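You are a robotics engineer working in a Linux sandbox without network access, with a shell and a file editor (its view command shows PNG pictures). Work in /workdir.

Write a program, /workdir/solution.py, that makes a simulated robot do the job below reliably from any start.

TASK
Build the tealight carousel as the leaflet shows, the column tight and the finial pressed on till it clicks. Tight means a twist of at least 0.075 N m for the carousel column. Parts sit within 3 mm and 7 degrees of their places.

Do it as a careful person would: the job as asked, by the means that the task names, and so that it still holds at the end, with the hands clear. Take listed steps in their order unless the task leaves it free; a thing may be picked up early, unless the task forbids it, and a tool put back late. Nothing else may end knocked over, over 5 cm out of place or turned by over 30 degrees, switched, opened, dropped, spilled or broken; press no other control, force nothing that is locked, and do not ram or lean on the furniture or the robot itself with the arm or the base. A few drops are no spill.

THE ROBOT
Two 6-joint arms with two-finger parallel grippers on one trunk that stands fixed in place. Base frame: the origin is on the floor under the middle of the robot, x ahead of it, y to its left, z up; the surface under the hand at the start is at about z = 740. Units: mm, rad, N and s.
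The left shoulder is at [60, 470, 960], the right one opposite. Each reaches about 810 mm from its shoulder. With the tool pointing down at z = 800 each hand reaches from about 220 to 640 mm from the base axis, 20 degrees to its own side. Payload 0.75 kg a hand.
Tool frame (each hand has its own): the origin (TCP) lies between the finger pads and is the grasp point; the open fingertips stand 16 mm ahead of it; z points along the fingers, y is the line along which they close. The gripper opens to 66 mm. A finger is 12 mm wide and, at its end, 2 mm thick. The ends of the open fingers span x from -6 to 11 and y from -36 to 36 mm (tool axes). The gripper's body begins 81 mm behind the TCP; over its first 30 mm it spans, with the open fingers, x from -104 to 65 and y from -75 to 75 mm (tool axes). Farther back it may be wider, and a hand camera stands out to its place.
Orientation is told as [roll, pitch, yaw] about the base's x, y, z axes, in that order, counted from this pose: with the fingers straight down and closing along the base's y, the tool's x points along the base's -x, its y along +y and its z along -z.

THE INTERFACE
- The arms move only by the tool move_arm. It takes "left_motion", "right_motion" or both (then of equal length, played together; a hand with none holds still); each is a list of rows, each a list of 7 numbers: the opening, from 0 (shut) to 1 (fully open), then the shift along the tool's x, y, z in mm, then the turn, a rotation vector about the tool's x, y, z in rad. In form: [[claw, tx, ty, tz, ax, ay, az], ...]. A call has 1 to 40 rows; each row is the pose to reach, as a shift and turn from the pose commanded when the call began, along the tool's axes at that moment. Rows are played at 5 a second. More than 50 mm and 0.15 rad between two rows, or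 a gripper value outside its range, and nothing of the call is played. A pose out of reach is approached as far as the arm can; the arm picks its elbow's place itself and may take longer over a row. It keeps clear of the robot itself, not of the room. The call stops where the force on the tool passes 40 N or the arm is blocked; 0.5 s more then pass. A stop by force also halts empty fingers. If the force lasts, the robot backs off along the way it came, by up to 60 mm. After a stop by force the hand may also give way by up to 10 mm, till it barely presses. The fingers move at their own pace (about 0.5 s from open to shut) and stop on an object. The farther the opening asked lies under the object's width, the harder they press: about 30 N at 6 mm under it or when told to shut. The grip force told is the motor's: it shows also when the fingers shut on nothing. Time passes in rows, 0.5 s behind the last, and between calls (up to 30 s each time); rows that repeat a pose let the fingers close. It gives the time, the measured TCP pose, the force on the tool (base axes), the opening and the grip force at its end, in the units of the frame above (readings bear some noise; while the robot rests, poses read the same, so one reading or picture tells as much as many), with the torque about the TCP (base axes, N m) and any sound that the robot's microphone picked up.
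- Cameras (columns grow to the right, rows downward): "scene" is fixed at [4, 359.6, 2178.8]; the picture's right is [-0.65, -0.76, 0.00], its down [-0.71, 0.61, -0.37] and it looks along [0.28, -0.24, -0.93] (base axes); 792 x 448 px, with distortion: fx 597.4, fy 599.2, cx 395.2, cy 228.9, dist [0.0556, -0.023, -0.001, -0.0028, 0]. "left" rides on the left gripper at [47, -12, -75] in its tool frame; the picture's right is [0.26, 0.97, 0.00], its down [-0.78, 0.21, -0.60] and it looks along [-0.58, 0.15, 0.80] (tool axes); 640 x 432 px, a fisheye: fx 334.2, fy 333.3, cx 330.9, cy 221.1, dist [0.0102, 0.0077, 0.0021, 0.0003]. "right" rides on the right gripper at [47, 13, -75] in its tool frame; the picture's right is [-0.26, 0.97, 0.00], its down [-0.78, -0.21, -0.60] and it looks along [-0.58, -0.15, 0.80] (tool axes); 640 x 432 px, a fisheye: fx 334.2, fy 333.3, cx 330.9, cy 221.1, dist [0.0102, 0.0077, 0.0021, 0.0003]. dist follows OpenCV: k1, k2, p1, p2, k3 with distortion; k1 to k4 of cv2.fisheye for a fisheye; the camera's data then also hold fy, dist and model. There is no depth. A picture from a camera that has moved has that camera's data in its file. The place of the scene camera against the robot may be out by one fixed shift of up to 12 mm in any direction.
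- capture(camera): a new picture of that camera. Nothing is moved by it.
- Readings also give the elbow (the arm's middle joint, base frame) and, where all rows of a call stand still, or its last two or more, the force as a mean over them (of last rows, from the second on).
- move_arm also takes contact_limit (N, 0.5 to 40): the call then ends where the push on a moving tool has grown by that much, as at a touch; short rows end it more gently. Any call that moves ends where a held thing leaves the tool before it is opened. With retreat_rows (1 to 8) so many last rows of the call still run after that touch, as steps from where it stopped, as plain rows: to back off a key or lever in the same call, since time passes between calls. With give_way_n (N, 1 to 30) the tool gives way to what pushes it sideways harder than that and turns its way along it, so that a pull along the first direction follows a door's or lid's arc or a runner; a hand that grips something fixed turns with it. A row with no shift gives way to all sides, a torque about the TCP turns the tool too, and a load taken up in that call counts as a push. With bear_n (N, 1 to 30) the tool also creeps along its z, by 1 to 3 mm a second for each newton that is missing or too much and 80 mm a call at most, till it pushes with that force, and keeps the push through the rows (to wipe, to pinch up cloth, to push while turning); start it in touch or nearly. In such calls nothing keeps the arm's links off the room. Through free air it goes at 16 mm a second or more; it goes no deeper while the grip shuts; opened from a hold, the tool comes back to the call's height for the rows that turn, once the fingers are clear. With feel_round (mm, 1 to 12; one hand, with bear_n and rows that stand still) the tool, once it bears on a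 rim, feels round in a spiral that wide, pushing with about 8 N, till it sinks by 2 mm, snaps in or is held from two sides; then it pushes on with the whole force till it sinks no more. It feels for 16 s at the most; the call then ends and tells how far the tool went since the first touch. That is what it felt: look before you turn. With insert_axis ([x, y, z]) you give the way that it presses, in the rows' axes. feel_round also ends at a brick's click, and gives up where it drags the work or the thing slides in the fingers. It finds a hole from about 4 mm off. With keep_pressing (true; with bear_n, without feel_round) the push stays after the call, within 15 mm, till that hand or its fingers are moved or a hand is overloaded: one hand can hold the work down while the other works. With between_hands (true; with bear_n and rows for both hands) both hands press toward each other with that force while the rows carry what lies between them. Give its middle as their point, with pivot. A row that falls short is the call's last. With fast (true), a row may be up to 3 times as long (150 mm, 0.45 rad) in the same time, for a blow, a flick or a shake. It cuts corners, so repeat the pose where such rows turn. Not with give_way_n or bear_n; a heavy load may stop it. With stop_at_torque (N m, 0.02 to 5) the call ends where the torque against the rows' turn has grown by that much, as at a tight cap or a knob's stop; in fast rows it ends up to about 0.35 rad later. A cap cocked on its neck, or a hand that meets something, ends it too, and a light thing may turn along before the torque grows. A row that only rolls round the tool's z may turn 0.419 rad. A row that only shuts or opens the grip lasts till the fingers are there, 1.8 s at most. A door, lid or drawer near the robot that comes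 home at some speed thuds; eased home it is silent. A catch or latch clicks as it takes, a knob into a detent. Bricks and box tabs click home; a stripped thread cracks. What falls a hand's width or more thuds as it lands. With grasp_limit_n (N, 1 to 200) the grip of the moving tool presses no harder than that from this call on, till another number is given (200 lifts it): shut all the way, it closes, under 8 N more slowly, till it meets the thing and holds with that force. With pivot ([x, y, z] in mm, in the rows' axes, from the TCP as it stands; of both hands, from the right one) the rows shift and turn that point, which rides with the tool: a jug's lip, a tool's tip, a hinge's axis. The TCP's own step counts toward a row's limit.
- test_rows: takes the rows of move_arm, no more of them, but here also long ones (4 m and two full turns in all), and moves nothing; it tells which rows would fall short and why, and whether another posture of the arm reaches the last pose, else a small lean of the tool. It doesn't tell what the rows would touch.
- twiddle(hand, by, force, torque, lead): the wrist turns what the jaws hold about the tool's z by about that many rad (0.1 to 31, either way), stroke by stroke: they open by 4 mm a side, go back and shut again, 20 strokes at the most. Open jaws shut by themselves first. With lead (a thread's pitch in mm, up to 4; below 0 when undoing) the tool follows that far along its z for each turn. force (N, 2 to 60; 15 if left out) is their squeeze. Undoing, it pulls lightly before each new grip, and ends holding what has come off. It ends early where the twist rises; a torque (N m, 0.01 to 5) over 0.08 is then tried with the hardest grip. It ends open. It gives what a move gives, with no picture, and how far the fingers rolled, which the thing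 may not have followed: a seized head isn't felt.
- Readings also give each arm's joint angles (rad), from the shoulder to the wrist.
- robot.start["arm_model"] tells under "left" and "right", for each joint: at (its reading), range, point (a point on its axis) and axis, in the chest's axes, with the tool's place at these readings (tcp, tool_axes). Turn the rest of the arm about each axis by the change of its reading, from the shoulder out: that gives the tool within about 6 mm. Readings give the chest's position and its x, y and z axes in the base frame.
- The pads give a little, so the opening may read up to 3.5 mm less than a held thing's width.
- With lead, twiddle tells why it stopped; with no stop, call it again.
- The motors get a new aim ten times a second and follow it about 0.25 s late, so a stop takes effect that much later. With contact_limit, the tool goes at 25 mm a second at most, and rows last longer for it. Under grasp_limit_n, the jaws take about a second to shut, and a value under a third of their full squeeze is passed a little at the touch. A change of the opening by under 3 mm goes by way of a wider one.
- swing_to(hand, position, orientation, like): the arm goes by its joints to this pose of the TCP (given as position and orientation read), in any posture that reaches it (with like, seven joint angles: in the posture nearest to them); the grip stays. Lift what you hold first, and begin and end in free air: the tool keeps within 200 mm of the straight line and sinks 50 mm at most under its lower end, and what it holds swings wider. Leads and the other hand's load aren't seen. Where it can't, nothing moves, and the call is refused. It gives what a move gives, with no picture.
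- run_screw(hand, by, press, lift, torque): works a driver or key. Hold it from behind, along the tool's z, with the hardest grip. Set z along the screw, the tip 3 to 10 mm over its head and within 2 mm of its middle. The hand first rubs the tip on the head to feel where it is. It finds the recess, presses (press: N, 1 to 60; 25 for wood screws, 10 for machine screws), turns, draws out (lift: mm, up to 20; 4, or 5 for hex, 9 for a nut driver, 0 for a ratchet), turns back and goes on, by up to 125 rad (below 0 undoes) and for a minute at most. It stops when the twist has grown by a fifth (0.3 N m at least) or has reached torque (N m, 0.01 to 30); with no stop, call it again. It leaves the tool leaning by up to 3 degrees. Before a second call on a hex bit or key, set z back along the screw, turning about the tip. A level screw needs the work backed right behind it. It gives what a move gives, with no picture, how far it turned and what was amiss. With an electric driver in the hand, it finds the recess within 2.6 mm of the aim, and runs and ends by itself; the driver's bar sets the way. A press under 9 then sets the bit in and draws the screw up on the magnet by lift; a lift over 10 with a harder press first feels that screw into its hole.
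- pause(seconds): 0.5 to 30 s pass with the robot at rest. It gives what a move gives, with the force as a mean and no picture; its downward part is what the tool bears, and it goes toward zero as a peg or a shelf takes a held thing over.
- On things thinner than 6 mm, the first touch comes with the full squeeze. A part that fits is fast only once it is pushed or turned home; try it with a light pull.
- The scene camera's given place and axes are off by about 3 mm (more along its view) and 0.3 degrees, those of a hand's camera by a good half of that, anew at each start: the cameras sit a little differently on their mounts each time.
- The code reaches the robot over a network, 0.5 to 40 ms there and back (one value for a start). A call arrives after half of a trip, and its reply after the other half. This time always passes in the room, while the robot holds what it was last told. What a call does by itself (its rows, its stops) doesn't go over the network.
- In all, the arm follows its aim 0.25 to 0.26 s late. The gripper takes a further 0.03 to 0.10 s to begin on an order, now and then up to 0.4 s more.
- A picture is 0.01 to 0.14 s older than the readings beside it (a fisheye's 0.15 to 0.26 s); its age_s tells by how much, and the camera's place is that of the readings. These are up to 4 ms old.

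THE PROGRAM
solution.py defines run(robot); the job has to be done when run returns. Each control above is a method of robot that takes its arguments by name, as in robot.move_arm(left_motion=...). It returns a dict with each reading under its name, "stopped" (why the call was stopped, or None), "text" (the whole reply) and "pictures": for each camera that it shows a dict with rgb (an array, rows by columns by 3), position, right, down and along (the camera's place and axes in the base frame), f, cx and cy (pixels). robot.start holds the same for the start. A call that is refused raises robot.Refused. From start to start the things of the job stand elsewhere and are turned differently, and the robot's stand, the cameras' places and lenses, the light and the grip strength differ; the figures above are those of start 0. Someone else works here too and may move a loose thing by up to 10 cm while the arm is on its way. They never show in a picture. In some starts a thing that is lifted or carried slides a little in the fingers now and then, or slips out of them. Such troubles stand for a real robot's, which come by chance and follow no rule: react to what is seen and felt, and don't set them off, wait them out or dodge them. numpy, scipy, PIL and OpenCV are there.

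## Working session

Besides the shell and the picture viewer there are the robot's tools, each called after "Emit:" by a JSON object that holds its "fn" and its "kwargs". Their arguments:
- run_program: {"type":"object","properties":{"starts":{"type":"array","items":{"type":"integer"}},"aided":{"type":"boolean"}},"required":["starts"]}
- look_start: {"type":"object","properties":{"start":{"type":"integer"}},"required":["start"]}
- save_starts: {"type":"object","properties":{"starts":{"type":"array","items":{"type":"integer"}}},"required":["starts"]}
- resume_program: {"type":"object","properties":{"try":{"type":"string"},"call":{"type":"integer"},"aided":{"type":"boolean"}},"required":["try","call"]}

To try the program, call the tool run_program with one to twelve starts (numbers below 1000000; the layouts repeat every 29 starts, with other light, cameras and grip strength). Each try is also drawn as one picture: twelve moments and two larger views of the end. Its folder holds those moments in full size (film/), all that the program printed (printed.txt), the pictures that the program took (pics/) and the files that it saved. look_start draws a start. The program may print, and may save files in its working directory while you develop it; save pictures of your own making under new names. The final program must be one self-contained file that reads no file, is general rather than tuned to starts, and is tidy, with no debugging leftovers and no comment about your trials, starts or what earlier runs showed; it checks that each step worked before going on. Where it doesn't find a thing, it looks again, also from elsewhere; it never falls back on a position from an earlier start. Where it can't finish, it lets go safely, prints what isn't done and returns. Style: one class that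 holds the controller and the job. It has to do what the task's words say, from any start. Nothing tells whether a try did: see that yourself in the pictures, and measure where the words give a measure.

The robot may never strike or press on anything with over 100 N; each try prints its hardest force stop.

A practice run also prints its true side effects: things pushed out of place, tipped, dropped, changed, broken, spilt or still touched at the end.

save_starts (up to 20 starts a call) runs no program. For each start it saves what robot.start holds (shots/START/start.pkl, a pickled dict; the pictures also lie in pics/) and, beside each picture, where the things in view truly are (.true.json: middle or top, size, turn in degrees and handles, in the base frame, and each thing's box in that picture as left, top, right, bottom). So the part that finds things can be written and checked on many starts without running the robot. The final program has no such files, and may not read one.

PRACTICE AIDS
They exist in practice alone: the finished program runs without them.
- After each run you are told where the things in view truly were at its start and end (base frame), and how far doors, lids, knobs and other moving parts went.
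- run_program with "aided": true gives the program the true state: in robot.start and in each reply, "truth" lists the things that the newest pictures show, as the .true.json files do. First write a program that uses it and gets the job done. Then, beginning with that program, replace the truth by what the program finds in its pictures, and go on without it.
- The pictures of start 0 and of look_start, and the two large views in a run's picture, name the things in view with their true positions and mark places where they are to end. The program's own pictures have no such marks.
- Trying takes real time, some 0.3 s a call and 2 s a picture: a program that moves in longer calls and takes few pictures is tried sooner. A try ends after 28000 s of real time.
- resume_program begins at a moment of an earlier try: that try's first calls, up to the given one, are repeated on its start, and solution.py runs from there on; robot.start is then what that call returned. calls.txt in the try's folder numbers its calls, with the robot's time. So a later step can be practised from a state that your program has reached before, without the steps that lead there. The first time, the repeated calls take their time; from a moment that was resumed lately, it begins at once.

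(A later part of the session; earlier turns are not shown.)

```bash
cd /workdir; cat src/c_ctrl.py
```

```text
class CarouselBuilder:
    """The controller of the two arms, and the job."""

    def __init__(self, robot):
        self.robot = robot
        self.arms = {h: Record(errors=np.zeros(len(ARM_SPREAD)), covariance=np.diag(ARM_SPREAD ** 2),
                               mount=MOUNT[h], gain=np.ones(3, np.float32), q=None, claw=1.0,
                               trim=np.zeros(6), sightings=0, load=None, grasp=None, grip=None) for h in HANDS}
        self.take(robot.start)
        for hand, arm in self.arms.items():
            view = make_view(robot.start['pictures'][hand])
            view.width = arm.width
            arm.mount = mount_from_fingers([view], hand)
            arm.errors[21:24] = (arm.mount - MOUNT[hand])[:3, 3]
            self.guess_aim(hand)
        self.scene = make_view(robot.start['pictures']['scene'])
        self.mat, self.tight = self.find_mat(), False
        self.leaflet = shift(*(self.mat + [220, 0]), TABLE_Z)
        self.things = [Record(kind=kind, pose=shift(*(self.mat + [x, y]), MAT_Z), hand=None, fitted=False)
                       for kind, x, y in RACKS]

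    # ------------------------------------------------------- readings and poses
    def take(self, reply):
        """Notes the readings of a reply."""
        self.reply = reply
        for hand, arm in self.arms.items():
            pose = frame(Rotation.from_euler('xyz', reply[hand + '_orientation']).as_matrix() @ DOWN,
                         reply[hand + '_position'])
            told = np.delete(reply[hand + '_joint angles'], 2) * np.where([1, 0, 0, 1, 0, 1], -SIDE[hand], 1)
            q = arm_joints(hand, pose, told)
            q = told if q is None else q
            if arm.q is not None:
                kept = np.ones(len(ARM_SPREAD))
                kept[PLAY] = np.exp(-np.abs(q - arm.q) / .1)
                arm.errors = arm.errors * kept
                arm.covariance = arm.covariance * np.outer(kept, kept) + np.diag((1 - kept ** 2) * ARM_SPREAD ** 2)
            arm.q, arm.width = q, reply[hand + '_gripper_width']
            arm.force = np.array(reply[hand + '_contact_force'])
        return reply

    def tool(self, hand, q=None):
        """The tool's true pose, now or at the joint readings q."""
        arm = self.arms[hand]
        return camera_pose(hand, arm.q if q is None else q, arm.errors) @ inverse(arm.mount)

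    def joints_for(self, hand, pose, near=None):
        """The joint readings at which the tool truly has this pose, None out of reach."""
        q = arm_joints(hand, pose, near)
        if q is None:
            q = arm_joints(hand, nudged(pose, np.r_[20 * unit(SHOULDER[hand] - pose[:3, 3]), 0, 0, 0]), near)
        for _ in range(3):
            if q is None:
                break
            q = arm_joints(hand, nudged(arm_pose(hand, q), difference(pose, self.tool(hand, q))), q)
        return q

    def find_mat(self):
        """The middle of the mat, by the scene camera."""
        mask = cv2.morphologyEx(mat_pixels(self.scene.rgb).astype(np.uint8), cv2.MORPH_OPEN, np.ones((5, 5)))
        points = on_level(self.scene, np.argwhere(mask)[:, ::-1], MAT_Z)[:, :2]
        points = points[(np.abs(points - np.median(points, 0)) < 2 * MAT_HALF).all(1)]
        return np.percentile(points, [.3, 99.7], axis=0).mean(0)

    def look(self, hand):
        """A picture with its true pose. What the mat's grid shows also corrects the arm's model."""
        arm = self.arms[hand]
        time.sleep(PICTURE_AGE)
        view = make_view(self.robot.capture(camera=hand)['pictures'][hand])
        view.hand, view.width = hand, arm.width
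        view.pose = expected = camera_pose(hand, arm.q, arm.errors)
        found = pose_from_grid(view, self.mat, arm.sightings < 4) or pose_from_grid(view, self.mat, True)
        view.on_grid = False
        if found:
            view.pose, covariance = found
            if not arm.sightings:
                view.pose[:2, 3] += cell_from_outline([view], self.mat)
            slopes = np.array([difference(camera_pose(hand, arm.q, arm.errors + step), expected)
                               for step in np.diag(ARM_SPREAD / 10)]).T / (ARM_SPREAD / 10)
            miss = difference(view.pose, expected)
            spread = slopes @ arm.covariance @ slopes.T + covariance + np.diag([.15] * 3 + [.0007] * 3) ** 2
            view.surprise, view.miss = miss @ np.linalg.solve(spread, miss), miss
            if view.surprise < 400:
                gain = arm.covariance @ slopes.T @ np.linalg.inv(spread)
                arm.errors = arm.errors + gain @ miss
                arm.covariance = arm.covariance - gain @ spread @ gain.T
                arm.sightings += 1
                view.on_grid = True
        if not view.on_grid or np.trace(covariance[:3, :3]) > .3:
            view.pose = camera_pose(hand, arm.q, arm.errors)
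        view.tool = view.pose @ inverse(arm.mount)
        view.screens = hand_parts(hand, view.tool, arm.width)[:2]
        view.screens += hand_parts(OTHER[hand], self.tool(OTHER[hand]), self.arms[OTHER[hand]].width)
        arm.gain = label_colours(view, self.mat, arm.gain)
        return view

    # ------------------------------------------------------------------ moving
    @staticmethod
    def friction(hand, q):
        """How far each joint's aim has to lead for the joint to slide."""
        return STICTION[0] + STICTION[1] * np.abs(weight_torques(hand, q))

    def resting_aim(self, hand, q, push=0.0):
        """The joint aims that hold the arm at q; push, -1 to 1, takes up each joint's friction."""
        return q + SAG[0] + SAG[1] * weight_torques(hand, q) + push * self.friction(hand, q)

    def guess_aim(self, hand):
        """Stands in for the arm's aim after a call that has changed it by itself."""
        arm = self.arms[hand]
        arm.aim, arm.push, arm.aim_known = self.resting_aim(hand, arm.q), np.zeros(6), False

    def play(self, hand, aims, **options):
        """Sends the arm through joint aims, a row each. Tells whether all were played."""
        arm = self.arms[hand]
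        corners, aims = [arm.aim] + list(aims), []
        for a, b in zip(corners, corners[1:]):
            step = difference(arm_pose(hand, b), arm_pose(hand, a))
            count = int(max(np.linalg.norm(step[:3]) / 47, np.linalg.norm(step[3:]) / .14, np.abs(b - a).max() / .14)) + 1
            aims += list(np.linspace(a, b, count + 1)[1:])
        while aims:
            rows, back = [], inverse(arm_pose(hand, arm.aim))
            for aim in aims[:40]:
                step = back @ arm_pose(hand, aim)
                turn = turn_of(step[:3, :3])
                if np.linalg.norm(turn) > 2 and rows:
                    break
                rows.append([float(v) for v in (arm.claw, *step[:3, 3], *turn)])
            reply = self.take(self.robot.move_arm(**{hand + '_motion': rows}, **options))
            arm.aim, aims = aims[len(rows) - 1], aims[len(rows):]
            if reply['stopped'] or np.linalg.norm(arm_pose(hand, arm.aim)[:3, 3] - reply[hand + '_position']) > 55:
                self.guess_aim(hand)
                return False
        return True

    def swing(self, hand, q):
        """Goes through free air to the joint readings q, after which the arm's aim is known."""
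        arm = self.arms[hand]
        aim = self.resting_aim(hand, q)
        pose = arm_pose(hand, aim)
        like = np.insert(q * np.where([1, 0, 0, 1, 0, 1], -SIDE[hand], 1), 2, 0)
        self.take(self.robot.swing_to(
            hand=hand, position=pose[:3, 3].tolist(), like=like.tolist(),
            orientation=Rotation.from_matrix(pose[:3, :3] @ DOWN).as_euler('xyz').tolist()))
        arm.aim, arm.push, arm.aim_known = aim, np.zeros(6), True

    def follow(self, hand, path, pace=35.0):
        """Follows a list of joint readings at pace mm a row, making up for sag and friction."""
        arm = self.arms[hand]
        corners, rows = [arm.q] + list(path), []
        for a, b in zip(corners, corners[1:]):
            poses = [arm_pose(hand, a + (b - a) * t) for t in np.linspace(0, 1, 5)]
            steps = np.array([difference(p, o) for o, p in zip(poses, poses[1:])])
            rows.append(4 * max(np.linalg.norm(steps[:, :3], axis=1).max() / pace, 1e-6,
                                np.linalg.norm(steps[:, 3:], axis=1).max() / min(.105, pace / 200)))
        times = np.r_[0, np.cumsum(rows)]
        samples = np.linspace(0, times[-1], int(np.ceil(times[-1])) + 1)
        track = np.array([np.interp(samples, times, joint) for joint in np.array(corners).T]).T
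        pushes = np.clip(np.diff(track, axis=0) * min(len(track) - 1, 4) / .002, -1, 1)
        aims = [self.resting_aim(hand, q, push) for q, push in zip(track[1:], pushes)]
        arm.push, arm.trim = np.zeros(6), arm.trim * np.exp(-np.abs(track[-1] - arm.q).max())
        return self.play(hand, aims + [aims[-1], self.resting_aim(hand, track[-1])])

    def line(self, hand, pose, start=None):
        """Joint readings along the straight way to a true pose, None where it is out of reach."""
        q = self.arms[hand].q if start is None else start
        origin = self.tool(hand, q)
        step = difference(pose, origin)
        count = int(max(np.linalg.norm(step[:3]) / 15, np.linalg.norm(step[3:]) / .15)) + 1
        path = []
        for i in range(count):
            q = self.joints_for(hand, nudged(origin, step * (i + 1) / count), q)
            if q is None or np.any(q < JOINT_LOW + .03) or np.any(q > JOINT_HIGH - .03):
                return None
            path.append(q)
        return path

    def move(self, hand, pose, pace=20.0):
        path = self.line(hand, pose)
        if path is None:
            raise Trouble('a place is out of reach')
        return self.follow(hand, path, pace)

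    def rise(self, hand, height, pace=10.0):
        """Lifts a hand straight up, or by its shoulder alone where that is out of reach."""
        by_shoulder = self.arms[hand].q - height / self.lever(hand) * SHOULDER_STEP
        self.follow(hand, self.line(hand, shift(z=height) @ self.tool(hand)) or [by_shoulder], pace)

    def lever(self, hand):
        return np.linalg.norm((self.tool(hand)[:3, 3] - SHOULDER[hand])[:2])

    def calm(self, hand):
        """The joint readings without the wrist's tremor, which scatters it about its aim."""
        arm = self.arms[hand]
        return np.r_[arm.q[:3], (arm.q + arm.aim - self.resting_aim(hand, arm.q) - arm.trim)[3:]]

    def miss(self, hand, pose, point, axis, q=None):
        """What the tool's point lacks to be as in pose: along axis, and sideways."""
        lack = carry(pose, point) - carry(self.tool(hand, q), point)
        return lack @ axis, lack - axis * (lack @ axis)

    def creep(self, hand, pose, point, axis, ahead, free=True):
        """A small step: ahead mm along axis, and sideways to where the tool's point is in pose.
        Waist and elbow stick most, so they rest unless the step needs them."""
        arm, q = self.arms[hand], self.calm(hand)
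        _, joints, axes = arm_chain(hand, q)
        moves = np.c_[np.cross(axes, carry(arm_pose(hand, q), point) - joints), axes].T
        task, step = np.vstack([moves[:3], 200 * axis @ moves[3:]]), np.zeros(6)
        step[NIMBLE] = np.linalg.solve(task[:, NIMBLE], np.r_[ahead * axis, 0])
        if np.linalg.norm(moves[3:] @ step) > .0025 * abs(ahead):
            step = np.linalg.solve(moves, np.r_[ahead * axis, 0, 0, 0])
        task[:3] -= np.outer(axis, axis @ task[:3])
        wanted = np.r_[self.miss(hand, pose, point, axis, q)[1], 200 * difference(pose, self.tool(hand, q))[3:] @ axis]
        step[3:] += np.linalg.lstsq(task[:, 3:], wanted, rcond=None)[0]
        push = np.sign(step) * (np.abs(step) > .0005) * [1, 1, 1, 0, 0, 0]
        push[1] = push[1] or arm.push[1]
        start = np.where((push == arm.push) & ((push != 0) | (not free)), arm.aim,
                         self.resting_aim(hand, q, .8 * push) + arm.trim)
        rows = int(abs(ahead) / 4) + 1
        arm.push = push
        # The arm ignores turns under 10 mrad; a small roll there and back makes it heed them.
        played = self.play(hand, [start + step * (i + 1) / rows + .025 * ROLL for i in range(rows)] + [start + step])
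        if free and played:
            arm.trim[3:5] += .2 * (self.calm(hand) - arm.q)[3:5]
        return played

    def settle(self, hand, pose, point, axis, tries=4):
        """Comes along axis, through free air, till the tool's point is as in pose."""
        for count in range(tries):
            ahead, sideways = self.miss(hand, pose, point, axis)
            if np.linalg.norm(sideways) > 4 or np.linalg.norm(difference(pose, self.tool(hand))[3:]) > .04:
                self.move(hand, nudged(pose, np.r_[-axis * np.clip(ahead, 0, 4), 0, 0, 0]), 8)
            elif count and -2 < ahead < 1.2 and np.linalg.norm(self.miss(hand, pose, point, axis, self.calm(hand))[1]) < .5:
                return
            else:
                self.creep(hand, pose, point, axis, 0 if -2 < ahead < .8 else ahead - .4 - .2 * max(ahead - 3, 0))

    def relax(self, hand):
        """Lets the arm rest where it is."""
        arm = self.arms[hand]
        arm.push = np.zeros(6)
        self.play(hand, [self.resting_aim(hand, arm.q)])

    def leaning(self, hand):
        """By how many mm the shoulder's aim lies deeper than is needed to go down in free air."""
        arm = self.arms[hand]
        return (arm.aim - self.resting_aim(hand, arm.q, 1.0))[1] * self.lever(hand)

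    def set_claw(self, hand, width, **options):
        arm = self.arms[hand]
        arm.claw = float(np.clip(width / FULL_OPENING, 0, 1))
        self.take(self.robot.move_arm(**{hand + '_motion': [[arm.claw, 0, 0, 0, 0, 0, 0]] * 2}, **options))
```

```bash
cd /workdir; cat src/cf_find.py
```

```text
    # ------------------------------------------------------------------ finding
    def screens(self, *skipped):
        """The shapes and poses of all known things but the skipped ones."""
        return [(SHAPES[thing.kind], self.pose_of(thing)) for thing in self.things
                if not any(thing is other for other in skipped)]

    def find_leaflet(self, views):
        """Finds the leaflet behind the mat by its drawings."""
        poses = np.array([frame(rot_z(yaw), [*(self.mat + [x, y]), TABLE_Z]) for x in range(196, 270, 9)
                          for y in range(-120, 121, 10) for yaw in np.linspace(-.2, .2, 9)])
        pose = poses[colour_scores(views, FIGURES, poses, 50)[0].argmax()]
        self.leaflet = climb(lambda poses: colour_scores(views, FIGURES, poses)[0], FIGURES, pose, [5, 5, 0, 0, 0, .03])[0]

    def candidates(self, kind, views, centre=None, radius=None):
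        """Places at which the views show the colour of a kind, the likeliest first."""
        colour, _, heights, breadth, _ = MARKS[kind]
        low, high = self.mat - [210, 560], self.mat + [380, 560]
        if centre is not None:
            low, high = np.maximum(low, centre[:2] - radius - breadth), np.minimum(high, centre[:2] + radius + breadth)
        flat = np.moveaxis(np.mgrid[low[0]:high[0]:4, low[1]:high[1]:4], 0, -1)
        by_leaflet = (flat - self.leaflet[:2, 3]) @ self.leaflet[:2, :2]
        on_leaflet = (by_leaflet[..., 0] > -12) & (np.abs(by_leaflet[..., 1]) < 215)
        layers, maps = [], []
        for height in heights:
            layers.append(np.dstack([flat, self.ground(flat) + height]))
            labels = np.array([labels_at(view, carry(inverse(view.pose), layers[-1]).astype(np.float32))
                               for view in views])
            share = (labels == colour).sum(0) / ((labels > 0).sum(0) + .5) * ~on_leaflet
            maps.append(cv2.GaussianBlur(share, (0, 0), breadth / 4))
        best, level = np.max(maps, 0) * np.where(self.ground(flat) > TABLE_Z, 1, .6), np.argmax(maps, 0)
        peaks = np.argwhere((best >= cv2.dilate(best, np.ones((9, 9)))) & (best > .05))
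        return [layers[level[i, j]][i, j] for i, j in peaks[np.argsort(-best[tuple(peaks.T)])]]

    @staticmethod
    def views_of(views, place, count=4):
        """The views that show most around a place, the nearest first."""
        around = place + np.vstack([ring(12, 0, 4), ring(45, 0, 8)])
        shown = [np.mean((labels_at(view, carry(inverse(view.pose), around)) > 0) * np.repeat([2, .5], [4, 8]))
                 / np.linalg.norm(view.pose[:3, 3] - place) for view in views]
        return [views[i] for i in np.argsort(shown)[::-1][:count] if shown[i] > 0]

    def lying_merit(self, views, shape, count=160):
        """A measure of poses: how well their colours fit and how well they rest on the ground."""
        corners = shape.corners[::len(shape.corners) // 40 + 1]

        def merit(poses):
            points = corners @ poses[:, :3, :3].transpose(0, 2, 1) + poses[:, None, :3, 3]
            gap = (points[..., 2] - self.ground(points, -2)).min(1)
            unrest = np.maximum(-gap - 1, 0) + np.clip(gap - 2, 0, 10) / 4
            return colour_scores(views, shape, poses, count)[0] / len(views) - unrest * shape.radius * .6
        return merit

    def identify(self, kind, place, views, screens, fallen):
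        """The part of this kind that best explains the views near a place."""
        shape, (_, pivot, heights, breadth, rotations) = SHAPES[kind], MARKS[kind]
        views = self.views_of(views, place)
        if not views:
            return None
        level = kind == 'base' or kind != 'vane' and not fallen
        if level:
            place = np.r_[place[:2], self.ground(place) + heights[0]]
        elif kind != 'vane':
            rotations = np.vstack([rotations, FALLEN])
        poses = about(np.array(pivot, float), rotations, place)
        merits = self.lying_merit(views[:3], shape, 70)(poses)
        merit, found = self.lying_merit(views, shape), []
        tilt = .15 if np.ptp(self.ground(place + ring(shape.radius, 0, 4))) and kind != 'base' else .01
        for _ in range(1 if level else 7):
            pose = poses[merits.argmax()]
            merits[np.einsum('nij,ij->n', poses[:, :3, :3], pose[:3, :3]) > 2.6] = -np.inf
            reach = max(breadth / 3, 3)
            found.append(climb(merit, shape, pose, [reach, reach, 1.5, tilt, tilt, .1] if level
                               else [reach, reach, 3, .12, .12, .12]))
        found = [judge(kind, self.spun(kind, pose, views, screens), views, screens, FREE)
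                 for pose, _ in sorted(found, key=lambda option: -option[1])[:4]]

        def worth(part):
            return part.agreement * merit(part.pose[None])[0]

        best = max(found, key=worth)
        if kind == 'vane':
            return max(best, judge(kind, best.pose @ TURNED_OVER, views, screens, FREE), key=worth)
        if best.pose[2, 2] > .85:
            middle = carry(best.pose, shape.middle)
            ground = self.ground(middle + ring(12 if shape.radius > 25 else 2, 0, 8)).max()
            level = frame(rot_z(yaw_of(best.pose)), [*middle[:2], ground])
            best = max(best, judge(kind, level, views, screens, LEVEL, (4, 3, 2)),
                       key=lambda part: part.trust + .06 * is_level(part.pose))
        return best

    @staticmethod
    def spun(kind, pose, views, screens):
        """The pose turned about its axis so that rings, holes and flats lie as in the views."""
        period, count = SYMMETRY.get(kind, (0, 0))
        if not count:
            return pose
        shape = SHAPES[kind]
        pose = fit_edges(views, shape, pose, LEVEL, (8, 5, 3), screens)[0]
        options = [fit_edges(views[:2], shape, pose @ frame(rot_z(period * k / count)), LEVEL, (5, 2), screens)
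                   for k in range(count)]
        return max(options, key=lambda option: option[1])[0]

    def find(self, kind, views, centre=None, radius=None, fallen=False):
        """A part of this kind that the views show and that is not known yet, or None."""
        screens, best = self.screens(), None
        views = without(views, [screen for screen in screens if screen[0] is not SHAPES['base'] or not fallen])
        for place in self.candidates(kind, views, centre, radius)[:8]:
            found = self.identify(kind, place, views, screens, fallen)
            if found and found.agreement > .4 and (best is None or found.trust > best.trust):
                best = found
            if best and best.trust > .68:
                break
        return best if best and best.trust > TRUST else None

    def parts(self, kind, fitted=None):
        return [thing for thing in self.things if thing.kind == kind and fitted in (None, thing.fitted)]

    def missing(self):
        return [kind for kind in MARKS if len(self.parts(kind)) < KIT[kind]]

    def take_stock(self, views, centre=None, radius=None, fallen=False):
        """Looks in the views for the parts that are not known."""
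        for kind in self.missing():
            while kind in self.missing():
                found = self.find(kind, views, centre, radius, fallen)
                if not found:
                    break
                self.things.append(found)

    def view_of(self, place, distance, taken=(), hands=HANDS):
        """A picture of a place from that far, from another side than the views taken."""
        options, points = [], self.obstacles()
        for hand in hands:
            arm, eye = self.arms[hand], MOUNT[hand][:3, 3]
            tools = about(eye + distance * unit(SIGHT - eye), VIEWING, place)
            q, costs = self.reach_costs(hand, tools, [])
            rays = VIEWING @ unit(SIGHT - eye)
            costs += 5 * (1 + rays[:, 2]) + .3 * np.abs(q - arm.q).max(1) + 10 * bool(arm.load)
            for view in taken:
                costs += 3 * np.exp(-np.square(rays - unit(place - view.pose[:3, 3])).sum(1) / .2)
            options += [(cost, hand, tool) for cost, tool in zip(costs, tools) if cost < np.inf]
        for _, hand, tool in sorted(options, key=lambda option: option[0]):
            if self.room(hand, tool, FULL_OPENING, points) > 25:
                self.park(OTHER[hand])
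                if not self.arms[hand].load:
                    self.arms[hand].claw = 1.0
                self.travel(hand, tool)
                return [self.look(hand)]
        return []

    def survey(self, earlier=()):
        """Pictures of the whole workplace, from other sides than the earlier ones."""
        views = {}
        for hand in (hand for hand in HANDS + HANDS if hand not in views):
            own = []
            for x, y in SURVEY:
                place = np.r_[self.mat + [x, y * SIDE[hand]], MAT_Z]
                own += self.view_of(place, 310, self.views_of(earlier, place, 2) + own[-1:], [hand])
            cells = cell_from_outline([view for view in own if view.on_grid], self.mat)
            self.arms[hand].errors[16:18] += cells
            if not cells.any():
                views[hand] = own
        return sum(views.values(), [])

    def search(self, place=None):
        """Finds the parts that are not known: around a place first, then everywhere."""
        views = []
        for count in range(0 if place is None else 4):
            views += self.view_of(place, 270, views)
            if count and views:
                self.take_stock(views, place, 150, count > 1)
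            if not self.missing():
                return
        for again in (False, True):
            views += self.survey(views)
            self.find_leaflet(views)
            self.take_stock(views)
            if again or place is not None:
                self.take_stock(views, fallen=True)
            if not self.missing():
                return

    def forget(self, thing):
        """Drops a thing from the known ones. Gives the place on the ground where it last was."""
        place = carry(self.pose_of(thing), SHAPES[thing.kind].middle)
        self.things = [other for other in self.things if other is not thing]
        if thing.hand:
            self.arms[thing.hand].load = None
        return np.r_[place[:2], self.ground(place)]

    def confirm(self, thing, view, spread=None, reaches=(9, 6, 4, 3, 2, 2)):
        """Corrects the pose of a thing that lies by a close view. Tells whether it is there."""
        spread = (LEVEL if is_level(thing.pose) else FREE / 2) if spread is None else spread
        seen = judge(thing.kind, thing.pose, [view], self.screens(thing), spread, reaches)
        if seen.trust > TRUST:
            self.put_at(thing, seen.pose)
        return seen.trust > TRUST

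    def see_rotor(self, rotor, view):
        """Corrects how far the deck or the hub, which spin freely, has turned with what rides
        on it. Tells whether it shows."""
        shape, riders = SHAPES[rotor.kind], self.riders(rotor)
        screens = self.screens(rotor, *riders)
        turn = max((fit_edges([view], shape, rotor.pose @ frame(rot_z(turn)), ON_AXIS, (5, 3, 2), screens)
                    for turn in np.radians([0, -10, 10, -20, 20, 30])), key=lambda option: option[1])[0]
        steps = turn @ turns(6) @ inverse(rotor.pose)
        merits = np.array([fit_edges([view], shape, step @ rotor.pose, ON_AXIS, (2,), screens)[1]
                           + .05 * step[0, 0] for step in steps])
        bare = without([view], [(SHAPES[thing.kind], self.pose_of(thing)) for thing in self.things if thing.hand])
        for rider in riders:
            kind = SHAPES[rider.kind]
            merits += colour_scores(bare, kind, steps @ rider.pose)[0] / (2 * kind.radius ** 2)
        self.put_at(rotor, steps[merits.argmax()] @ rotor.pose)
        return self.confirm(rotor, view, ON_AXIS, (3, 2))

    def riders(self, host):
        return [thing for thing in self.things
                if thing.fitted and thing.kind in SEATS and SEATS[thing.kind].host == host.kind]

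    def put_at(self, thing, pose):
        """Notes a thing's new pose; what is fitted to it goes along."""
        step = pose @ inverse(thing.pose)
        thing.pose = pose
        for rider in self.riders(thing):
            self.put_at(rider, step @ rider.pose)

    def confirm_load(self, hand, view):
        """Corrects how a hand holds its load by a view. Tells whether the load shows, or is hidden."""
        arm = self.arms[hand]
        kind, pose, hinge = arm.load.kind, view.tool @ arm.grip, view.tool @ shift(*TIP) @ shift(z=-4)
        screens = self.screens(arm.load)
        seen = judge(kind, pose, [view], screens, HELD, hinge=hinge)
        if seen.count < 15:
            return True

        def better(spread, axes, fit_spread):
            slid = climb(lambda poses: colour_scores([view], SHAPES[kind], poses)[0], SHAPES[kind], pose, spread, axes=axes)[0]
            return max(seen, judge(kind, slid, [view], screens, fit_spread, hinge=hinge),
                       key=lambda option: option.trust + .04 * (option is seen))

        for reach in (1, 2.5) if seen.trust < .65 else ():
            seen = better(reach * np.array([3, 0, 3, 0, .12, 0]), view.tool[:3, :3], HELD * 2)
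        if seen.trust < .6 and kind == 'vane':
            seen = better([3, 3, 3, .3, .08, .08], pose[:3, :3], FREE)
        if seen.trust > TRUST:
            arm.grip = inverse(view.tool) @ seen.pose
        return seen.trust > TRUST
```

```bash
cd /workdir; cat src/d_plan.py
```

```text
    # ------------------------------------------------------------ keeping clear
    def ground(self, points, margin=1.0):
        """The height of the table, the mat or the carousel's base under points."""
        height = np.where((np.abs(points[..., :2] - self.mat) < MAT_HALF + margin).all(-1), MAT_Z, TABLE_Z)
        for base in self.parts('base', True):
            height = height + BASE_TOP * (np.linalg.norm(points[..., :2] - base.pose[:2, 3], axis=-1) < 88 + margin)
        return height

    def pose_of(self, thing):
        return thing.pose if thing.hand is None else self.tool(thing.hand) @ self.arms[thing.hand].grip

    def obstacles(self, without=()):
        """Points on all that stands on the table."""
        return np.vstack([carry(thing.pose, SHAPES[thing.kind].hull) for thing in self.things
                          if thing.hand is None and not any(thing is skipped for skipped in without)]
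                         + [STAND, carry(self.leaflet, LEAFLET.hull)])

    def arm_points(self, hand):
        """Points on a hand, its forearm and what it holds."""
        arm = self.arms[hand]
        joints = arm_chain(hand, arm.q)[1]
        parts = hand_parts(hand, self.tool(hand), arm.width)
        parts += [(SHAPES[arm.load.kind], self.pose_of(arm.load))] if arm.load else []
        forearm = np.linspace(joints[2], joints[4], 20)[:, None] + ARM_RADIUS * np.r_[np.eye(3), -np.eye(3)]
        return np.vstack([carry(pose, shape.hull) for shape, pose in parts] + [forearm.reshape(-1, 3)])

    def room(self, hand, tool, width, points):
        """How far a hand at this pose keeps from points and from the ground."""
        corners = FINGER + [0, width / 2, 0]
        fingers = carry(tool, np.concatenate([corners, corners * [1, -1, 1]]))
        return min(hand_room(hand, tool, width, points), 2 * (fingers[:, 2] - self.ground(fingers)).min(),
                   (HAND_BODY[hand].corners @ tool[2, :3]).min() + tool[2, 3] - MAT_Z - 5)

    def way_to(self, hand, goal):
        """Joint readings that lead to goal over what is in the way, as low as is safe."""
        arm, points = self.arms[hand], np.vstack([self.obstacles(), self.arm_points(OTHER[hand])])
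        tree = cKDTree(points)
        width = max(arm.width, arm.claw * FULL_OPENING * (arm.load is None))
        load = carry(arm.grip, SHAPES[arm.load.kind].hull[::6]) if arm.load else NOTHING

        def room_at(q):
            tool, joints = self.tool(hand, q), arm_chain(hand, q)[1]
            carried = carry(tool, load)
            return tool[:3, 3], min(
                self.room(hand, tool, width, points), carried[:, 2].min(initial=1e4) - MAT_Z,
                tree.query(carried, distance_upper_bound=40)[0].min(initial=40),
                tree.query(np.linspace(joints[2], joints[4], 12), distance_upper_bound=90)[0].min() - ARM_RADIUS)

        ends, best = [room_at(arm.q), room_at(goal)], (-np.inf, None)
        lifts = (0, .06, .12, .2, .3, .45)
        for first, last in sorted(((a, b) for a in lifts for b in lifts), key=lambda ab: sum(ab) + max(ab)):
            corners = [arm.q, arm.q - first * SHOULDER_STEP, goal - last * SHOULDER_STEP, goal]
            samples = np.vstack([np.linspace(a, b, int(np.abs((b - a) * [25, 25, 20, 10, 10, 6]).max()) + 2)[1:]
                                 for a, b in zip(corners, corners[1:])])
            spare = np.inf
            for q in samples[np.argsort(np.arange(len(samples)) % 4, kind='stable')]:
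                place, room = room_at(q)
                spare = min(spare, room - min(22, *(free - 2 + .2 * np.linalg.norm(place - end) for end, free in ends)))
                if spare < min(best[0], 0):
                    break
            if spare >= 0:
                return corners[1:]
            best = max(best, (spare, corners[1:]), key=lambda option: option[0])
        if best[0] < -15:
            raise Trouble('the way is blocked')
        return best[1]

    def travel(self, hand, pose):
        """Goes to a true pose over what is in the way."""
        goal = self.joints_for(hand, pose)
        if goal is None:
            raise Trouble('a place is out of reach')
        if not self.arms[hand].aim_known:
            self.swing(hand, self.arms[hand].q)
        if not self.follow(hand, self.way_to(hand, goal)):
            raise Trouble('the arm was stopped on its way')

    def park(self, hand):
        if np.linalg.norm(difference(PARKED[hand], self.tool(hand))[:3]) > 60:
            self.travel(hand, PARKED[hand])

    # ---------------------------------------------------------- choosing grasps
    def reach_costs(self, hand, tools, ways):
        """Joint angles for true tool poses, and how awkward they are there and ways further."""
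        arm = self.arms[hand]
        zeros = arm.errors[:6]
        tools = shift(*-arm.errors[16:19]) @ tools
        q, costs = postures(hand, tools, zeros)
        for way in ways:
            moved = tools.copy()
            moved[:, :3, 3] += way
            further, cost = postures(hand, moved, zeros)
            costs = np.where(np.abs(further - q).max(1) < 1, np.maximum(costs, .5 * cost), np.inf)
        return q, costs

    def picks(self, thing, hand, uses):
        """The ways in which a hand can reach a thing where it lies, for one of these uses."""
        found, spins = [], GRASPS[thing.kind][1]
        for use in uses:
            tools = thing.pose @ spins @ use.grasp.pose
            if use.cost < np.inf and tools[:, 2, 2].min() < -.45:
                costs = self.reach_costs(hand, tools, [-use.grasp.approach * tools[:, :3, 2], 30 * UP])[1]
                costs += use.cost + use.grasp.cost + 2 * (1 + tools[:, 2, 2])
                found += [Record(thing=thing, hand=hand, use=use, grasp=use.grasp, held_at=spins[i] @ use.grasp.pose,
                                 cost=costs[i]) for i in np.flatnonzero((costs < np.inf) & (tools[:, 2, 2] < -.45))]
        return found

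    def opening_for(self, hand, tool, width, points):
        """The best opening with which to come at a grasp, and the cost of how tight that is."""
        options = []
        shut = self.room(hand, tool, width, points)
        for gap in (7, 4.5, 2.5) if shut > -1 else ():
            opening = min(width + 2 * gap, FULL_OPENING)
            room = min(shut, *(self.room(hand, tool @ shift(z=-back), opening, points) + back / 20
                               for back in (0, 18, 40)))
            options.append((tightness(room) + tightness(gap) / 2, opening))
            if room > gap:
                break
        return min(options, default=(np.inf, FULL_OPENING))

    def best_setting(self, hand, grip, width, goals, over, points, later=0.0):
        """Of the poses goals, which cost so much later, the one in which a hand can best put what
        it holds by grip, coming down from over mm above; with its cost."""
        tools = goals @ inverse(grip)
        costs = self.reach_costs(hand, tools, [(over + 20) * UP, -25 * tools[:, :3, 2]])[1]
        costs += 2 * (1 + tools[:, 2, 2]) + later
        best = (np.inf, None)
        for i in np.argsort(costs)[:30]:
            if costs[i] + .3 >= best[0]:
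                break
            room = self.room(hand, tools[i], width + 6, points)
            if costs[i] + tightness(room) < best[0]:
                room = min(room, self.room(hand, tools[i] @ shift(z=-20), width + 6, points),
                           self.room(hand, shift(z=over) @ tools[i], width, points))
            if costs[i] + tightness(room) < best[0]:
                eye, sight = carry(tools[i], [MOUNT[hand][:3, 3], TIP])
                share = np.clip((points - eye) @ (sight - eye) / ((sight - eye) @ (sight - eye)), 0, .8)
                hidden = np.linalg.norm(eye + share[:, None] * (sight - eye) - points, axis=1).min(initial=99) < 7
                best = min(best, (costs[i] + tightness(room) + 2 * hidden, goals[i]), key=lambda option: option[0])
        return best

    def best_pick(self, things, uses, limit=70.0):
        """The cheapest grasp of any of the things. uses holds, for each hand and grasp that is
        of use, what is done with it and what that costs."""
        options = [pick for thing in things for hand in HANDS for pick in self.picks(thing, hand, uses[hand])]
        points, best = {id(thing): near(self.obstacles([thing]), thing.pose, 330) for thing in things}, None
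        for pick in sorted(options, key=lambda option: option.cost):
            if pick.cost + 1 >= limit:
                break
            tight, pick.opening = self.opening_for(pick.hand, pick.thing.pose @ pick.held_at, pick.grasp.width,
                                                   points[id(pick.thing)])
            pick.cost += tight
            if pick.cost < limit:
                best, limit = pick, pick.cost
        if best is None:
            raise Trouble(f'no {things[0].kind} can be grasped' if things else 'a part is not found')
        return best

    def free_seats(self, kind):
        """The poses that a further part of this kind may take in the carousel."""
        seat = SEATS[kind]
        places = [place for place in self.parts(seat.host)[0].pose @ seat.places
                  if all(np.linalg.norm(part.pose[:3, 3] - place[:3, 3]) > 9 for part in self.parts(kind, True))]
        return (np.array(places)[:, None] @ seat.spins).reshape(-1, 4, 4)

    def fittings(self, kind):
        """For each hand, the grasps by which it can fit a part of this kind."""
        goals = self.free_seats(kind)
        points = near(self.obstacles(), goals[0] @ shift(z=80), 330)
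        return {hand: [Record(grasp=grasp, goals=None, cost=self.best_setting(
            hand, inverse(grasp.pose), grasp.width, goals, SEATS[kind].over, points)[0])
            for grasp in GRASPS[kind][0] if grasp.fits] for hand in HANDS}

    def relays(self, kind, uses, kept_free=()):
        """The grasps by which a hand can lay a part down so that it can be picked up for one of
        these uses. The discs kept_free stay free."""
        breadth = np.linalg.norm(carry(RESTS[kind][0][0], SHAPES[kind].corners)[:, :2], axis=1).max()
        spots = self.free_spots(breadth, kept_free)
        points, yaws = self.obstacles(), turns(12)
        laid = {hand: [] for hand in HANDS}
        poses = (spots[:, None] @ yaws).reshape(-1, 4, 4)
        for rests in RESTS[kind] if len(spots) else ():
            later = np.full((len(spots), len(yaws)), np.inf)
            for hand, use in ((hand, use) for hand in HANDS for use in uses[hand] + laid[hand] if use.cost < 40):
                tools = poses @ (rests[0] @ use.grasp.pose)
                if tools[0, 2, 2] < -.45:
                    cost = self.reach_costs(hand, tools, [-use.grasp.approach * tools[:, :3, 2]])[1]
                    cost += (use.cost + use.grasp.cost + 2 * (1 + tools[0, 2, 2])
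                             + self.opening_for(hand, tools[0], use.grasp.width, NOTHING)[0])
                    later = np.minimum(later, cost.reshape(later.shape))
            later = (later if kind == 'vane' else later.min(1, keepdims=True) + np.zeros(len(yaws))).ravel()
            for grasp in GRASPS[kind][0]:
                falls = [(fall / 8 + 3 * tool[2, 2], shift(z=fall) @ rest)
                         for rest in rests for tool in [poses[0] @ rest @ grasp.pose] if tool[2, 2] < -.3
                         for fall in ((0, 7, 14, 21, 28) if kind == 'vane' else (0,))
                         if self.room('left', shift(z=fall) @ tool, grasp.width + 14, NOTHING) > 4]
                for hand in HANDS if falls else ():
                    cost, release = min(falls, key=lambda option: option[0])
                    cost += self.best_setting(hand, inverse(grasp.pose), grasp.width, poses @ release, 10, points, later)[0]
                    laid[hand].append(Record(grasp=grasp, goals=poses @ release, later=later, cost=RELAY_COST + 3 + cost))
        return laid

    def free_spots(self, radius, kept_free):
        """Up to 40 level poses on the mat for a thing of that radius, those with most room."""
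        spots = self.mat + np.mgrid[-140:141:35, -300:301:40].reshape(2, -1).T
        room = cKDTree(self.obstacles()[:, :2]).query(spots)[0] - radius
        for centre, reach in kept_free:
            room = np.minimum(room, np.linalg.norm(spots - centre, axis=1) - reach - radius)
        room *= (np.abs(spots - self.mat) < MAT_HALF - radius - 8).all(1)
        return np.array([shift(*spots[i], MAT_Z) for i in np.argsort(-room)[:40] if room[i] > 15]).reshape(-1, 4, 4)

    def plan_pick(self, kind, limit):
        """The best pick of a loose part of this kind: to fit it if that costs under limit, or else
        to lay it down better."""
        uses, loose = self.fittings(kind), self.parts(kind, False)
        try:
            return self.best_pick(loose, uses, limit)
        except Trouble:
            laid = self.relays(kind, uses)
            return self.best_pick(loose, {hand: uses[hand] + laid[hand] for hand in HANDS})

    def base_goal(self, base):
        """Where the base should stand for both hands to reach over it and one of them straight
        down on the column; with the things that are in its way there."""
        spots = np.array([(self.mat[0] + x, y) for x in range(-102, 1, 6) for y in range(-90, 91, 6)]
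                         + [base.pose[:2, 3]])
        over = np.array([frame(DOWN, [x, y, MAT_Z + BASE_TOP + 105]) for x, y in spots])
        reach = {hand: np.min([self.reach_costs(hand, over @ spin, [-35 * UP])[1] for spin in turns(6)], 0)
                 for hand in HANDS}
        costs = (np.minimum(*reach.values()) + np.square((np.hypot(spots[:, 0] - 60, 470 + np.abs(spots[:, 1])) - 555).clip(0) / 25)
                 + (self.mat[0] - 84 - spots[:, 0]).clip(0) / 20
                 + np.linalg.norm(spots - base.pose[:2, 3], axis=1).clip(0, 10) / 10)
        ways = spots - base.pose[:2, 3]
        blocks = []
        for thing in self.things:
            if thing is not base and not thing.fitted:
                points = carry(thing.pose, SHAPES[thing.kind].hull[::8])[:, :2] - base.pose[:2, 3]
                along = np.clip(ways @ points.T / ((ways * ways).sum(1)[:, None] + 1e-9), 0, 1)
                room = np.linalg.norm(points - along[..., None] * ways[:, None], axis=2).min(1) - 90
                hit = room < min(7, np.linalg.norm(points, axis=1).min() - 91)
                costs += np.where(hit, {'vane': 8, **{kind: np.inf for kind, _, _ in RACKS}}.get(thing.kind, 3), 0)
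                blocks.append((thing, hit))
        best = costs.argmin()
        if costs[best] == np.inf:
            raise Trouble('there is no room for the base')
        return spots[best], [thing for thing, hit in blocks if hit[best]]
```

```bash
cd /workdir; cat src/e_hand.py src/f_job.py
```

```text
    # ----------------------------------------------------------------- handling
    def lose(self, thing, why):
        """Looks for a thing that is not where it was believed to be, and ends the step."""
        if thing.kind == 'base' and thing.fitted:
            self.find_carousel()
        else:
            self.search(self.forget(thing))
        raise Trouble(why)

    def close_in(self, pick):
        """Brings the open fingers round a thing, after a look at whether it is still there."""
        hand, thing, arm = pick.hand, pick.thing, self.arms[pick.hand]
        self.park(OTHER[hand])
        arm.claw = pick.opening / FULL_OPENING
        planned = thing.pose @ pick.held_at
        self.travel(hand, planned @ shift(z=-pick.grasp.approach))
        if thing.fitted:
            self.see_carousel(self.look(hand))
        elif not self.confirm(thing, self.look(hand)):
            self.lose(thing, f'the {thing.kind} is no longer there')
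        pose = thing.pose @ pick.held_at
        if np.linalg.norm(difference(pose, planned) * [1, 1, 1, 40, 40, 40]) > 8:
            raise Trouble(f'the {thing.kind} has moved')
        for back in (pick.grasp.approach - 24, 0):
            self.move(hand, pose @ shift(z=-back - 5), 12) if back else None
            self.settle(hand, pose @ shift(z=-back), TIP, pose[:3, 2], 4)
        if np.linalg.norm(carry(pose, TIP) - carry(self.tool(hand), TIP)) > 3:
            self.back_off(hand, pick.grasp.approach)
            raise Trouble(f'the fingers do not get round the {thing.kind}')

    def grab(self, pick):
        """Takes hold of a thing."""
        hand, thing, arm = pick.hand, pick.thing, self.arms[pick.hand]
        self.close_in(pick)
        self.set_claw(hand, 0)
        if not self.holds(hand, pick.grasp):
            self.set_claw(hand, pick.opening)
            self.back_off(hand, pick.grasp.approach)
            self.lose(thing, f'the fingers missed the {thing.kind}')
        seen = inverse(self.tool(hand)) @ thing.pose @ pick.held_at
        pinched = carry(seen, TIP - 4 * UP) * [1, 0, 1]
        arm.grip = about(TIP - 4 * UP, rot_y(turn_of(seen[:3, :3])[1])[None], pinched)[0] @ inverse(pick.held_at)
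        arm.load, arm.grasp, thing.hand = thing, pick.grasp, hand

    def holds(self, hand, grasp):
        """Whether the shut fingers stand as far apart as a grasp needs."""
        return min(grasp.width - 4, 3 if grasp.cost else 99) < self.arms[hand].width < grasp.width + 2.5

    def lift(self, hand):
        """Lifts what a hand has taken and looks how it lies in the fingers."""
        self.rise(hand, 28)
        self.check_load(hand)

    def check_load(self, hand):
        """A picture that shows a hand's load in its fingers."""
        arm = self.arms[hand]
        if self.holds(hand, arm.grasp):
            view = self.look(hand)
            if self.confirm_load(hand, view):
                return view
            raise Trouble(f'the {arm.load.kind} has shifted in the fingers')
        raise Trouble(f'the {arm.load.kind} has slipped')

    def back_off(self, hand, distance):
        """Draws a hand back along its fingers as far as it reaches, and upward from there."""
        for share in (1, .6, .3, 0):
            path = self.line(hand, self.tool(hand) @ shift(z=-distance * share))
            if path:
                self.follow(hand, path, 10)
                break
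        if share < 1:
            self.rise(hand, distance * (1 - share))

    def release(self, hand):
        """Opens the fingers as far as there is room and draws them away."""
        arm = self.arms[hand]
        thing = arm.load
        self.relax(hand)
        thing.pose = self.pose_of(thing)
        opening = self.opening_for(hand, self.tool(hand), arm.grasp.width,
                                   near(self.obstacles(), thing.pose, 250))[1]
        arm.load = thing.hand = None
        self.set_claw(hand, min(opening, arm.grasp.width + 14))
        self.back_off(hand, arm.grasp.approach)

    def lay_down(self, hand, goals, later=0.0):
        """Lays a hand's load down at the best of the poses goals, and looks how it lies."""
        arm = self.arms[hand]
        thing = arm.load
        goal = self.best_setting(hand, arm.grip, arm.width, goals, 10, self.obstacles(), later)[1]
        if goal is None:
            raise Trouble(f'there is no place for the {thing.kind}')
        pose = goal @ inverse(arm.grip)
        self.travel(hand, shift(z=25) @ pose)
        self.move(hand, shift(z=-1) @ pose, 5)
        self.release(hand)
        self.search(self.forget(thing))

    def press_down(self, hand, pose, point, entry, force):
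        """Lowers a hand's load, guiding its point, into an opening that begins entry mm over
        where the tool has this pose, till the arm leans on it with about force N. On the
        opening's rim it feels around. Gives what the load then lacks to be in."""
        offsets = list(SPIRAL)
        for _ in range(40):
            left, sideways = self.miss(hand, pose, point, -UP)
            inside, bearing = left < entry - 3, self.leaning(hand) > force
            if left < -3 or bearing and (inside or not offsets or left > entry + 4):
                break
            aim = shift(*-sideways) @ pose if inside else shift(*offsets.pop(0)) @ pose if bearing else pose
            step = 0 if bearing else np.clip(left, 2.5, 8) if inside and self.leaning(hand) < 1 else 2.5
            if not self.creep(hand, aim, point, -UP, step, free=left > entry + 2):
                break
        return self.miss(hand, pose, point, -UP)[0]

    def confirm_host(self, kind, view):
        """Corrects the poses of the carousel and of the part that takes one of this kind."""
        host = self.parts(SEATS[kind].host)[0]
        self.see_carousel(view)
        if host.kind in ROTORS and not self.see_rotor(host, view):
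            raise Trouble(f'the {host.kind} does not show')

    def fit(self, hand):
        """Puts a hand's load in its place in the carousel and keeps holding it there."""
        arm = self.arms[hand]
        kind, seat = arm.load.kind, SEATS[arm.load.kind]
        host = self.parts(seat.host)[0]

        def tool(height):
            return shift(z=height) @ host.pose @ place @ inverse(arm.grip)

        def come_to(height):
            self.move(hand, tool(height + 3), 6)
            self.settle(hand, tool(height), carry(arm.grip, seat.point), -UP)

        def is_over(within):
            self.confirm_host(kind, self.check_load(hand))
            return np.linalg.norm(self.miss(hand, tool(0), carry(arm.grip, seat.point), -UP)[1]) < within

        for _ in range(3):
            cost, goal = self.best_setting(hand, arm.grip, arm.width, self.free_seats(kind), seat.over, self.obstacles())
            if cost > 45:
                raise Trouble(f'the {kind} cannot be fitted as it is held')
            place = inverse(host.pose) @ goal
            self.travel(hand, tool(seat.over + 18))
            if is_over(12):
                break
        if seat.over > seat.entry:
            come_to(seat.over + 4)
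        for attempt in range(6):
            come_to(seat.entry + 4.5)
            if is_over(3):
                left = self.press_down(hand, tool(0), carry(arm.grip, seat.point), seat.entry, seat.force + attempt / 2)
                if left < seat.slack:
                    return host.pose @ place
                self.relax(hand)
                self.rise(hand, max(seat.entry + 10 - left, 6), 6)
        raise Trouble(f'the {kind} does not go in')

    # ------------------------------------------------------------------ the job
    def build(self):
        for hand in HANDS:
            self.swing(hand, arm_joints(hand, PARKED[hand]))
        self.search()
        self.persist(self.place_base)
        self.go_on()

    def go_on(self):
        for kind in SEATS:
            while len(self.parts(kind, True)) < KIT[kind]:
                self.persist(self.add, kind)
            if kind == 'column' and not self.tight:
                self.persist(self.tighten)
        for hand in HANDS:
            self.park(hand)

    def persist(self, step, *arguments):
        """Does a step, anew after each trouble, till it tells that it is done."""
        for attempt in range(10):
            try:
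                if step(*arguments, attempt):
                    return
            except Trouble as trouble:
                print(f'Trying again: {trouble}.')
                self.recover()
        raise Trouble('no try worked')

    def recover(self):
        """Empties the hands after a trouble, and finds what has been lost."""
        for hand, arm in self.arms.items():
            if arm.load and self.holds(hand, arm.grasp):
                kind = arm.load.kind
                spots = self.free_spots(SHAPES[kind].radius, ())
                self.lay_down(hand, (spots[:, None] @ turns(12) @ RESTS[kind][0][0]).reshape(-1, 4, 4))
            elif arm.load:
                self.search(self.forget(arm.load))

    def place_base(self, attempt):
        """Slides the base by its stud to where the hands can work on it."""
        if not self.parts('base'):
            self.search()
            return False
        base = self.parts('base')[0]
        goal, in_the_way = self.base_goal(base)
        way = goal - base.pose[:2, 3]
        if np.linalg.norm(way) < 9:
            base.fitted = True
            return True
        for thing in in_the_way:
            kept_free = [(goal - way * share, 105) for share in (0, .5, 1)]
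            uses = {hand: [Record(grasp=grasp, cost=0.0) for grasp in GRASPS[thing.kind][0] if grasp.fits]
                    for hand in HANDS}
            pick = self.best_pick([thing], self.relays(thing.kind, uses, kept_free))
            self.grab(pick)
            self.lift(pick.hand)
            self.lay_down(pick.hand, pick.use.goals, pick.use.later)
        moved, points = shift(*way) @ base.pose @ turns(24), self.obstacles([base])
        pick = self.best_pick([base], {hand: [Record(grasp=grasp, cost=self.best_setting(
            hand, inverse(grasp.pose), grasp.width, moved, 0, points)[0]) for grasp in GRASPS['base'][0] if grasp.fits]
            for hand in HANDS})
        self.grab(pick)
        self.move(pick.hand, shift(*(way + 4 * unit(way))) @ self.tool(pick.hand), 6)
        self.release(pick.hand)
        base.pose = frame(rot_z(yaw_of(base.pose)), [*base.pose[:2, 3], MAT_Z])
        if not self.confirm(base, self.look(pick.hand), LEVEL * 2, (20, 14, 8, 5, 3, 2)):
            self.lose(base, 'the base has not come along')
        base.fitted = np.linalg.norm(goal - base.pose[:2, 3]) < 12
        return base.fitted

    def add(self, kind, attempt):
        """Fits one more part of a kind, or else lays one down so that it can be fitted."""
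        if kind in self.missing() and not self.parts(kind, False):
            self.search()
        pick = self.plan_pick(kind, 16 + 8 * attempt)
        hand, thing = pick.hand, pick.thing
        self.grab(pick)
        self.lift(hand)
        if pick.use.goals is not None:
            self.lay_down(hand, pick.use.goals, pick.use.later)
            return False
        seat = self.fit(hand)
        self.release(hand)
        thing.pose, thing.fitted = seat, True
        view = self.look(hand)
        self.see_rotors(view)
        self.check_seat(thing, [view])
        return True

    def see_rotors(self, view):
        self.see_carousel(view)
        for kind in ROTORS:
            for rotor in self.parts(kind, True):
                self.see_rotor(rotor, view)

    def check_seat(self, thing, views):
        """Makes sure that a fitted part sits in its place; if not, it counts as loose again."""
        for more in (True, True, False):
            seen = judge(thing.kind, thing.pose, views, self.screens(thing), SEATED)
            off = difference(seen.pose, thing.pose)
            if seen.trust > TRUST and off[2] < SEATS[thing.kind].slack and np.linalg.norm(off[3:5]) < .1:
                if thing.kind == 'column':
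                    thing.pose = thing.pose @ frame(rot_z(off[5]))
                return
            for view in self.view_of(carry(thing.pose, SHAPES[thing.kind].middle), 190, views) if more else ():
                self.see_rotors(view)
                views = views[-1:] + [view]
        thing.fitted = False
        if seen.trust <= TRUST:
            self.lose(thing, f'the {thing.kind} is not in its place')
        thing.pose = seen.pose
        raise Trouble(f'the {thing.kind} is not fully in')

    def tighten(self, attempt):
        """Screws the column on from straight above, pressing so that the base cannot turn along."""
        column, base = self.parts('column')[0], self.parts('base')[0]
        grasps, options = turns(8) @ SPANNER.pose, []
        for hand in HANDS:
            q, costs = self.reach_costs(hand, column.pose @ grasps, [APPROACH * UP])
            options += zip(costs + 20 * (q[:, 5] + STROKE / 2) ** 2, [hand] * 8, grasps)
        cost, hand, held_at = min(options, key=lambda option: option[0])
        if cost == np.inf:
            raise Trouble('the column is out of reach')
        self.close_in(Record(hand=hand, thing=column, grasp=SPANNER, held_at=held_at, opening=44.0))
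        self.relax(hand)
        twist = self.screw(hand)
        self.relax(hand)
        self.set_claw(hand, 44)
        self.back_off(hand, APPROACH)
        self.see_carousel(self.look(hand), turned=True)
        self.tight = twist >= TWIST
        return self.tight

    def screw(self, hand):
        """Turns the column stroke by stroke till it is tight. Gives the last twist in N m, less
        what the wrist takes to turn it while it runs free."""
        arm, torques = self.arms[hand], []
        start = arm.aim
        for stroke in range(8):
            self.set_claw(hand, 0)
            if not self.holds(hand, SPANNER):
                break
            pressed = start + (.018 + .005 * max(stroke - 4, 0)) * SHOULDER_STEP
            for turn in np.linspace(0, STROKE, 17)[1:]:
                if not self.play(hand, [pressed + turn * ROLL]):
                    return 0.0
                torques.append(self.reply[hand + '_wrist_torque'][2])
                twist = torques[-1] - min(np.median(torques + [.1] * 4), .14)
                if twist >= TWIST:
                    return twist
            self.play(hand, [start + STROKE * ROLL])
            self.set_claw(hand, 44)
            self.play(hand, [start])
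        return 0.0

    def see_carousel(self, view, turned=False):
        """Corrects the pose of the carousel by a view; it may have been turned far."""
        base = self.parts('base')[0]
        if turned:
            self.put_at(base, self.spun('base', base.pose, [view], self.screens(base, *self.parts('tealight', True))))
        if not self.confirm(base, view, LEVEL):
            self.lose(base, 'the carousel has been moved')

    def find_carousel(self):
        """Finds the base again, with all that is fitted to it."""
        base, views = self.parts('base')[0], []
        built = [thing for thing in self.things if thing.fitted]
        self.things = [thing for thing in self.things if not thing.fitted]
        try:
            for _ in range(4):
                views += self.view_of(base.pose[:3, 3], 330, views)
                found = len(views) > 1 and self.find('base', views, base.pose[:3, 3], 130)
                if found:
                    break
            else:
                raise Trouble('the carousel is not found')
        finally:
            self.things += built
        turned = turn_of(found.pose[:3, :3] @ base.pose[:3, :3].T)[2]
        self.put_at(base, frame(rot_z(wrap(turned, np.pi / 2)) @ base.pose[:3, :3], [*found.pose[:2, 3], MAT_Z]))


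def run(robot):
    CarouselBuilder(robot).build()
```

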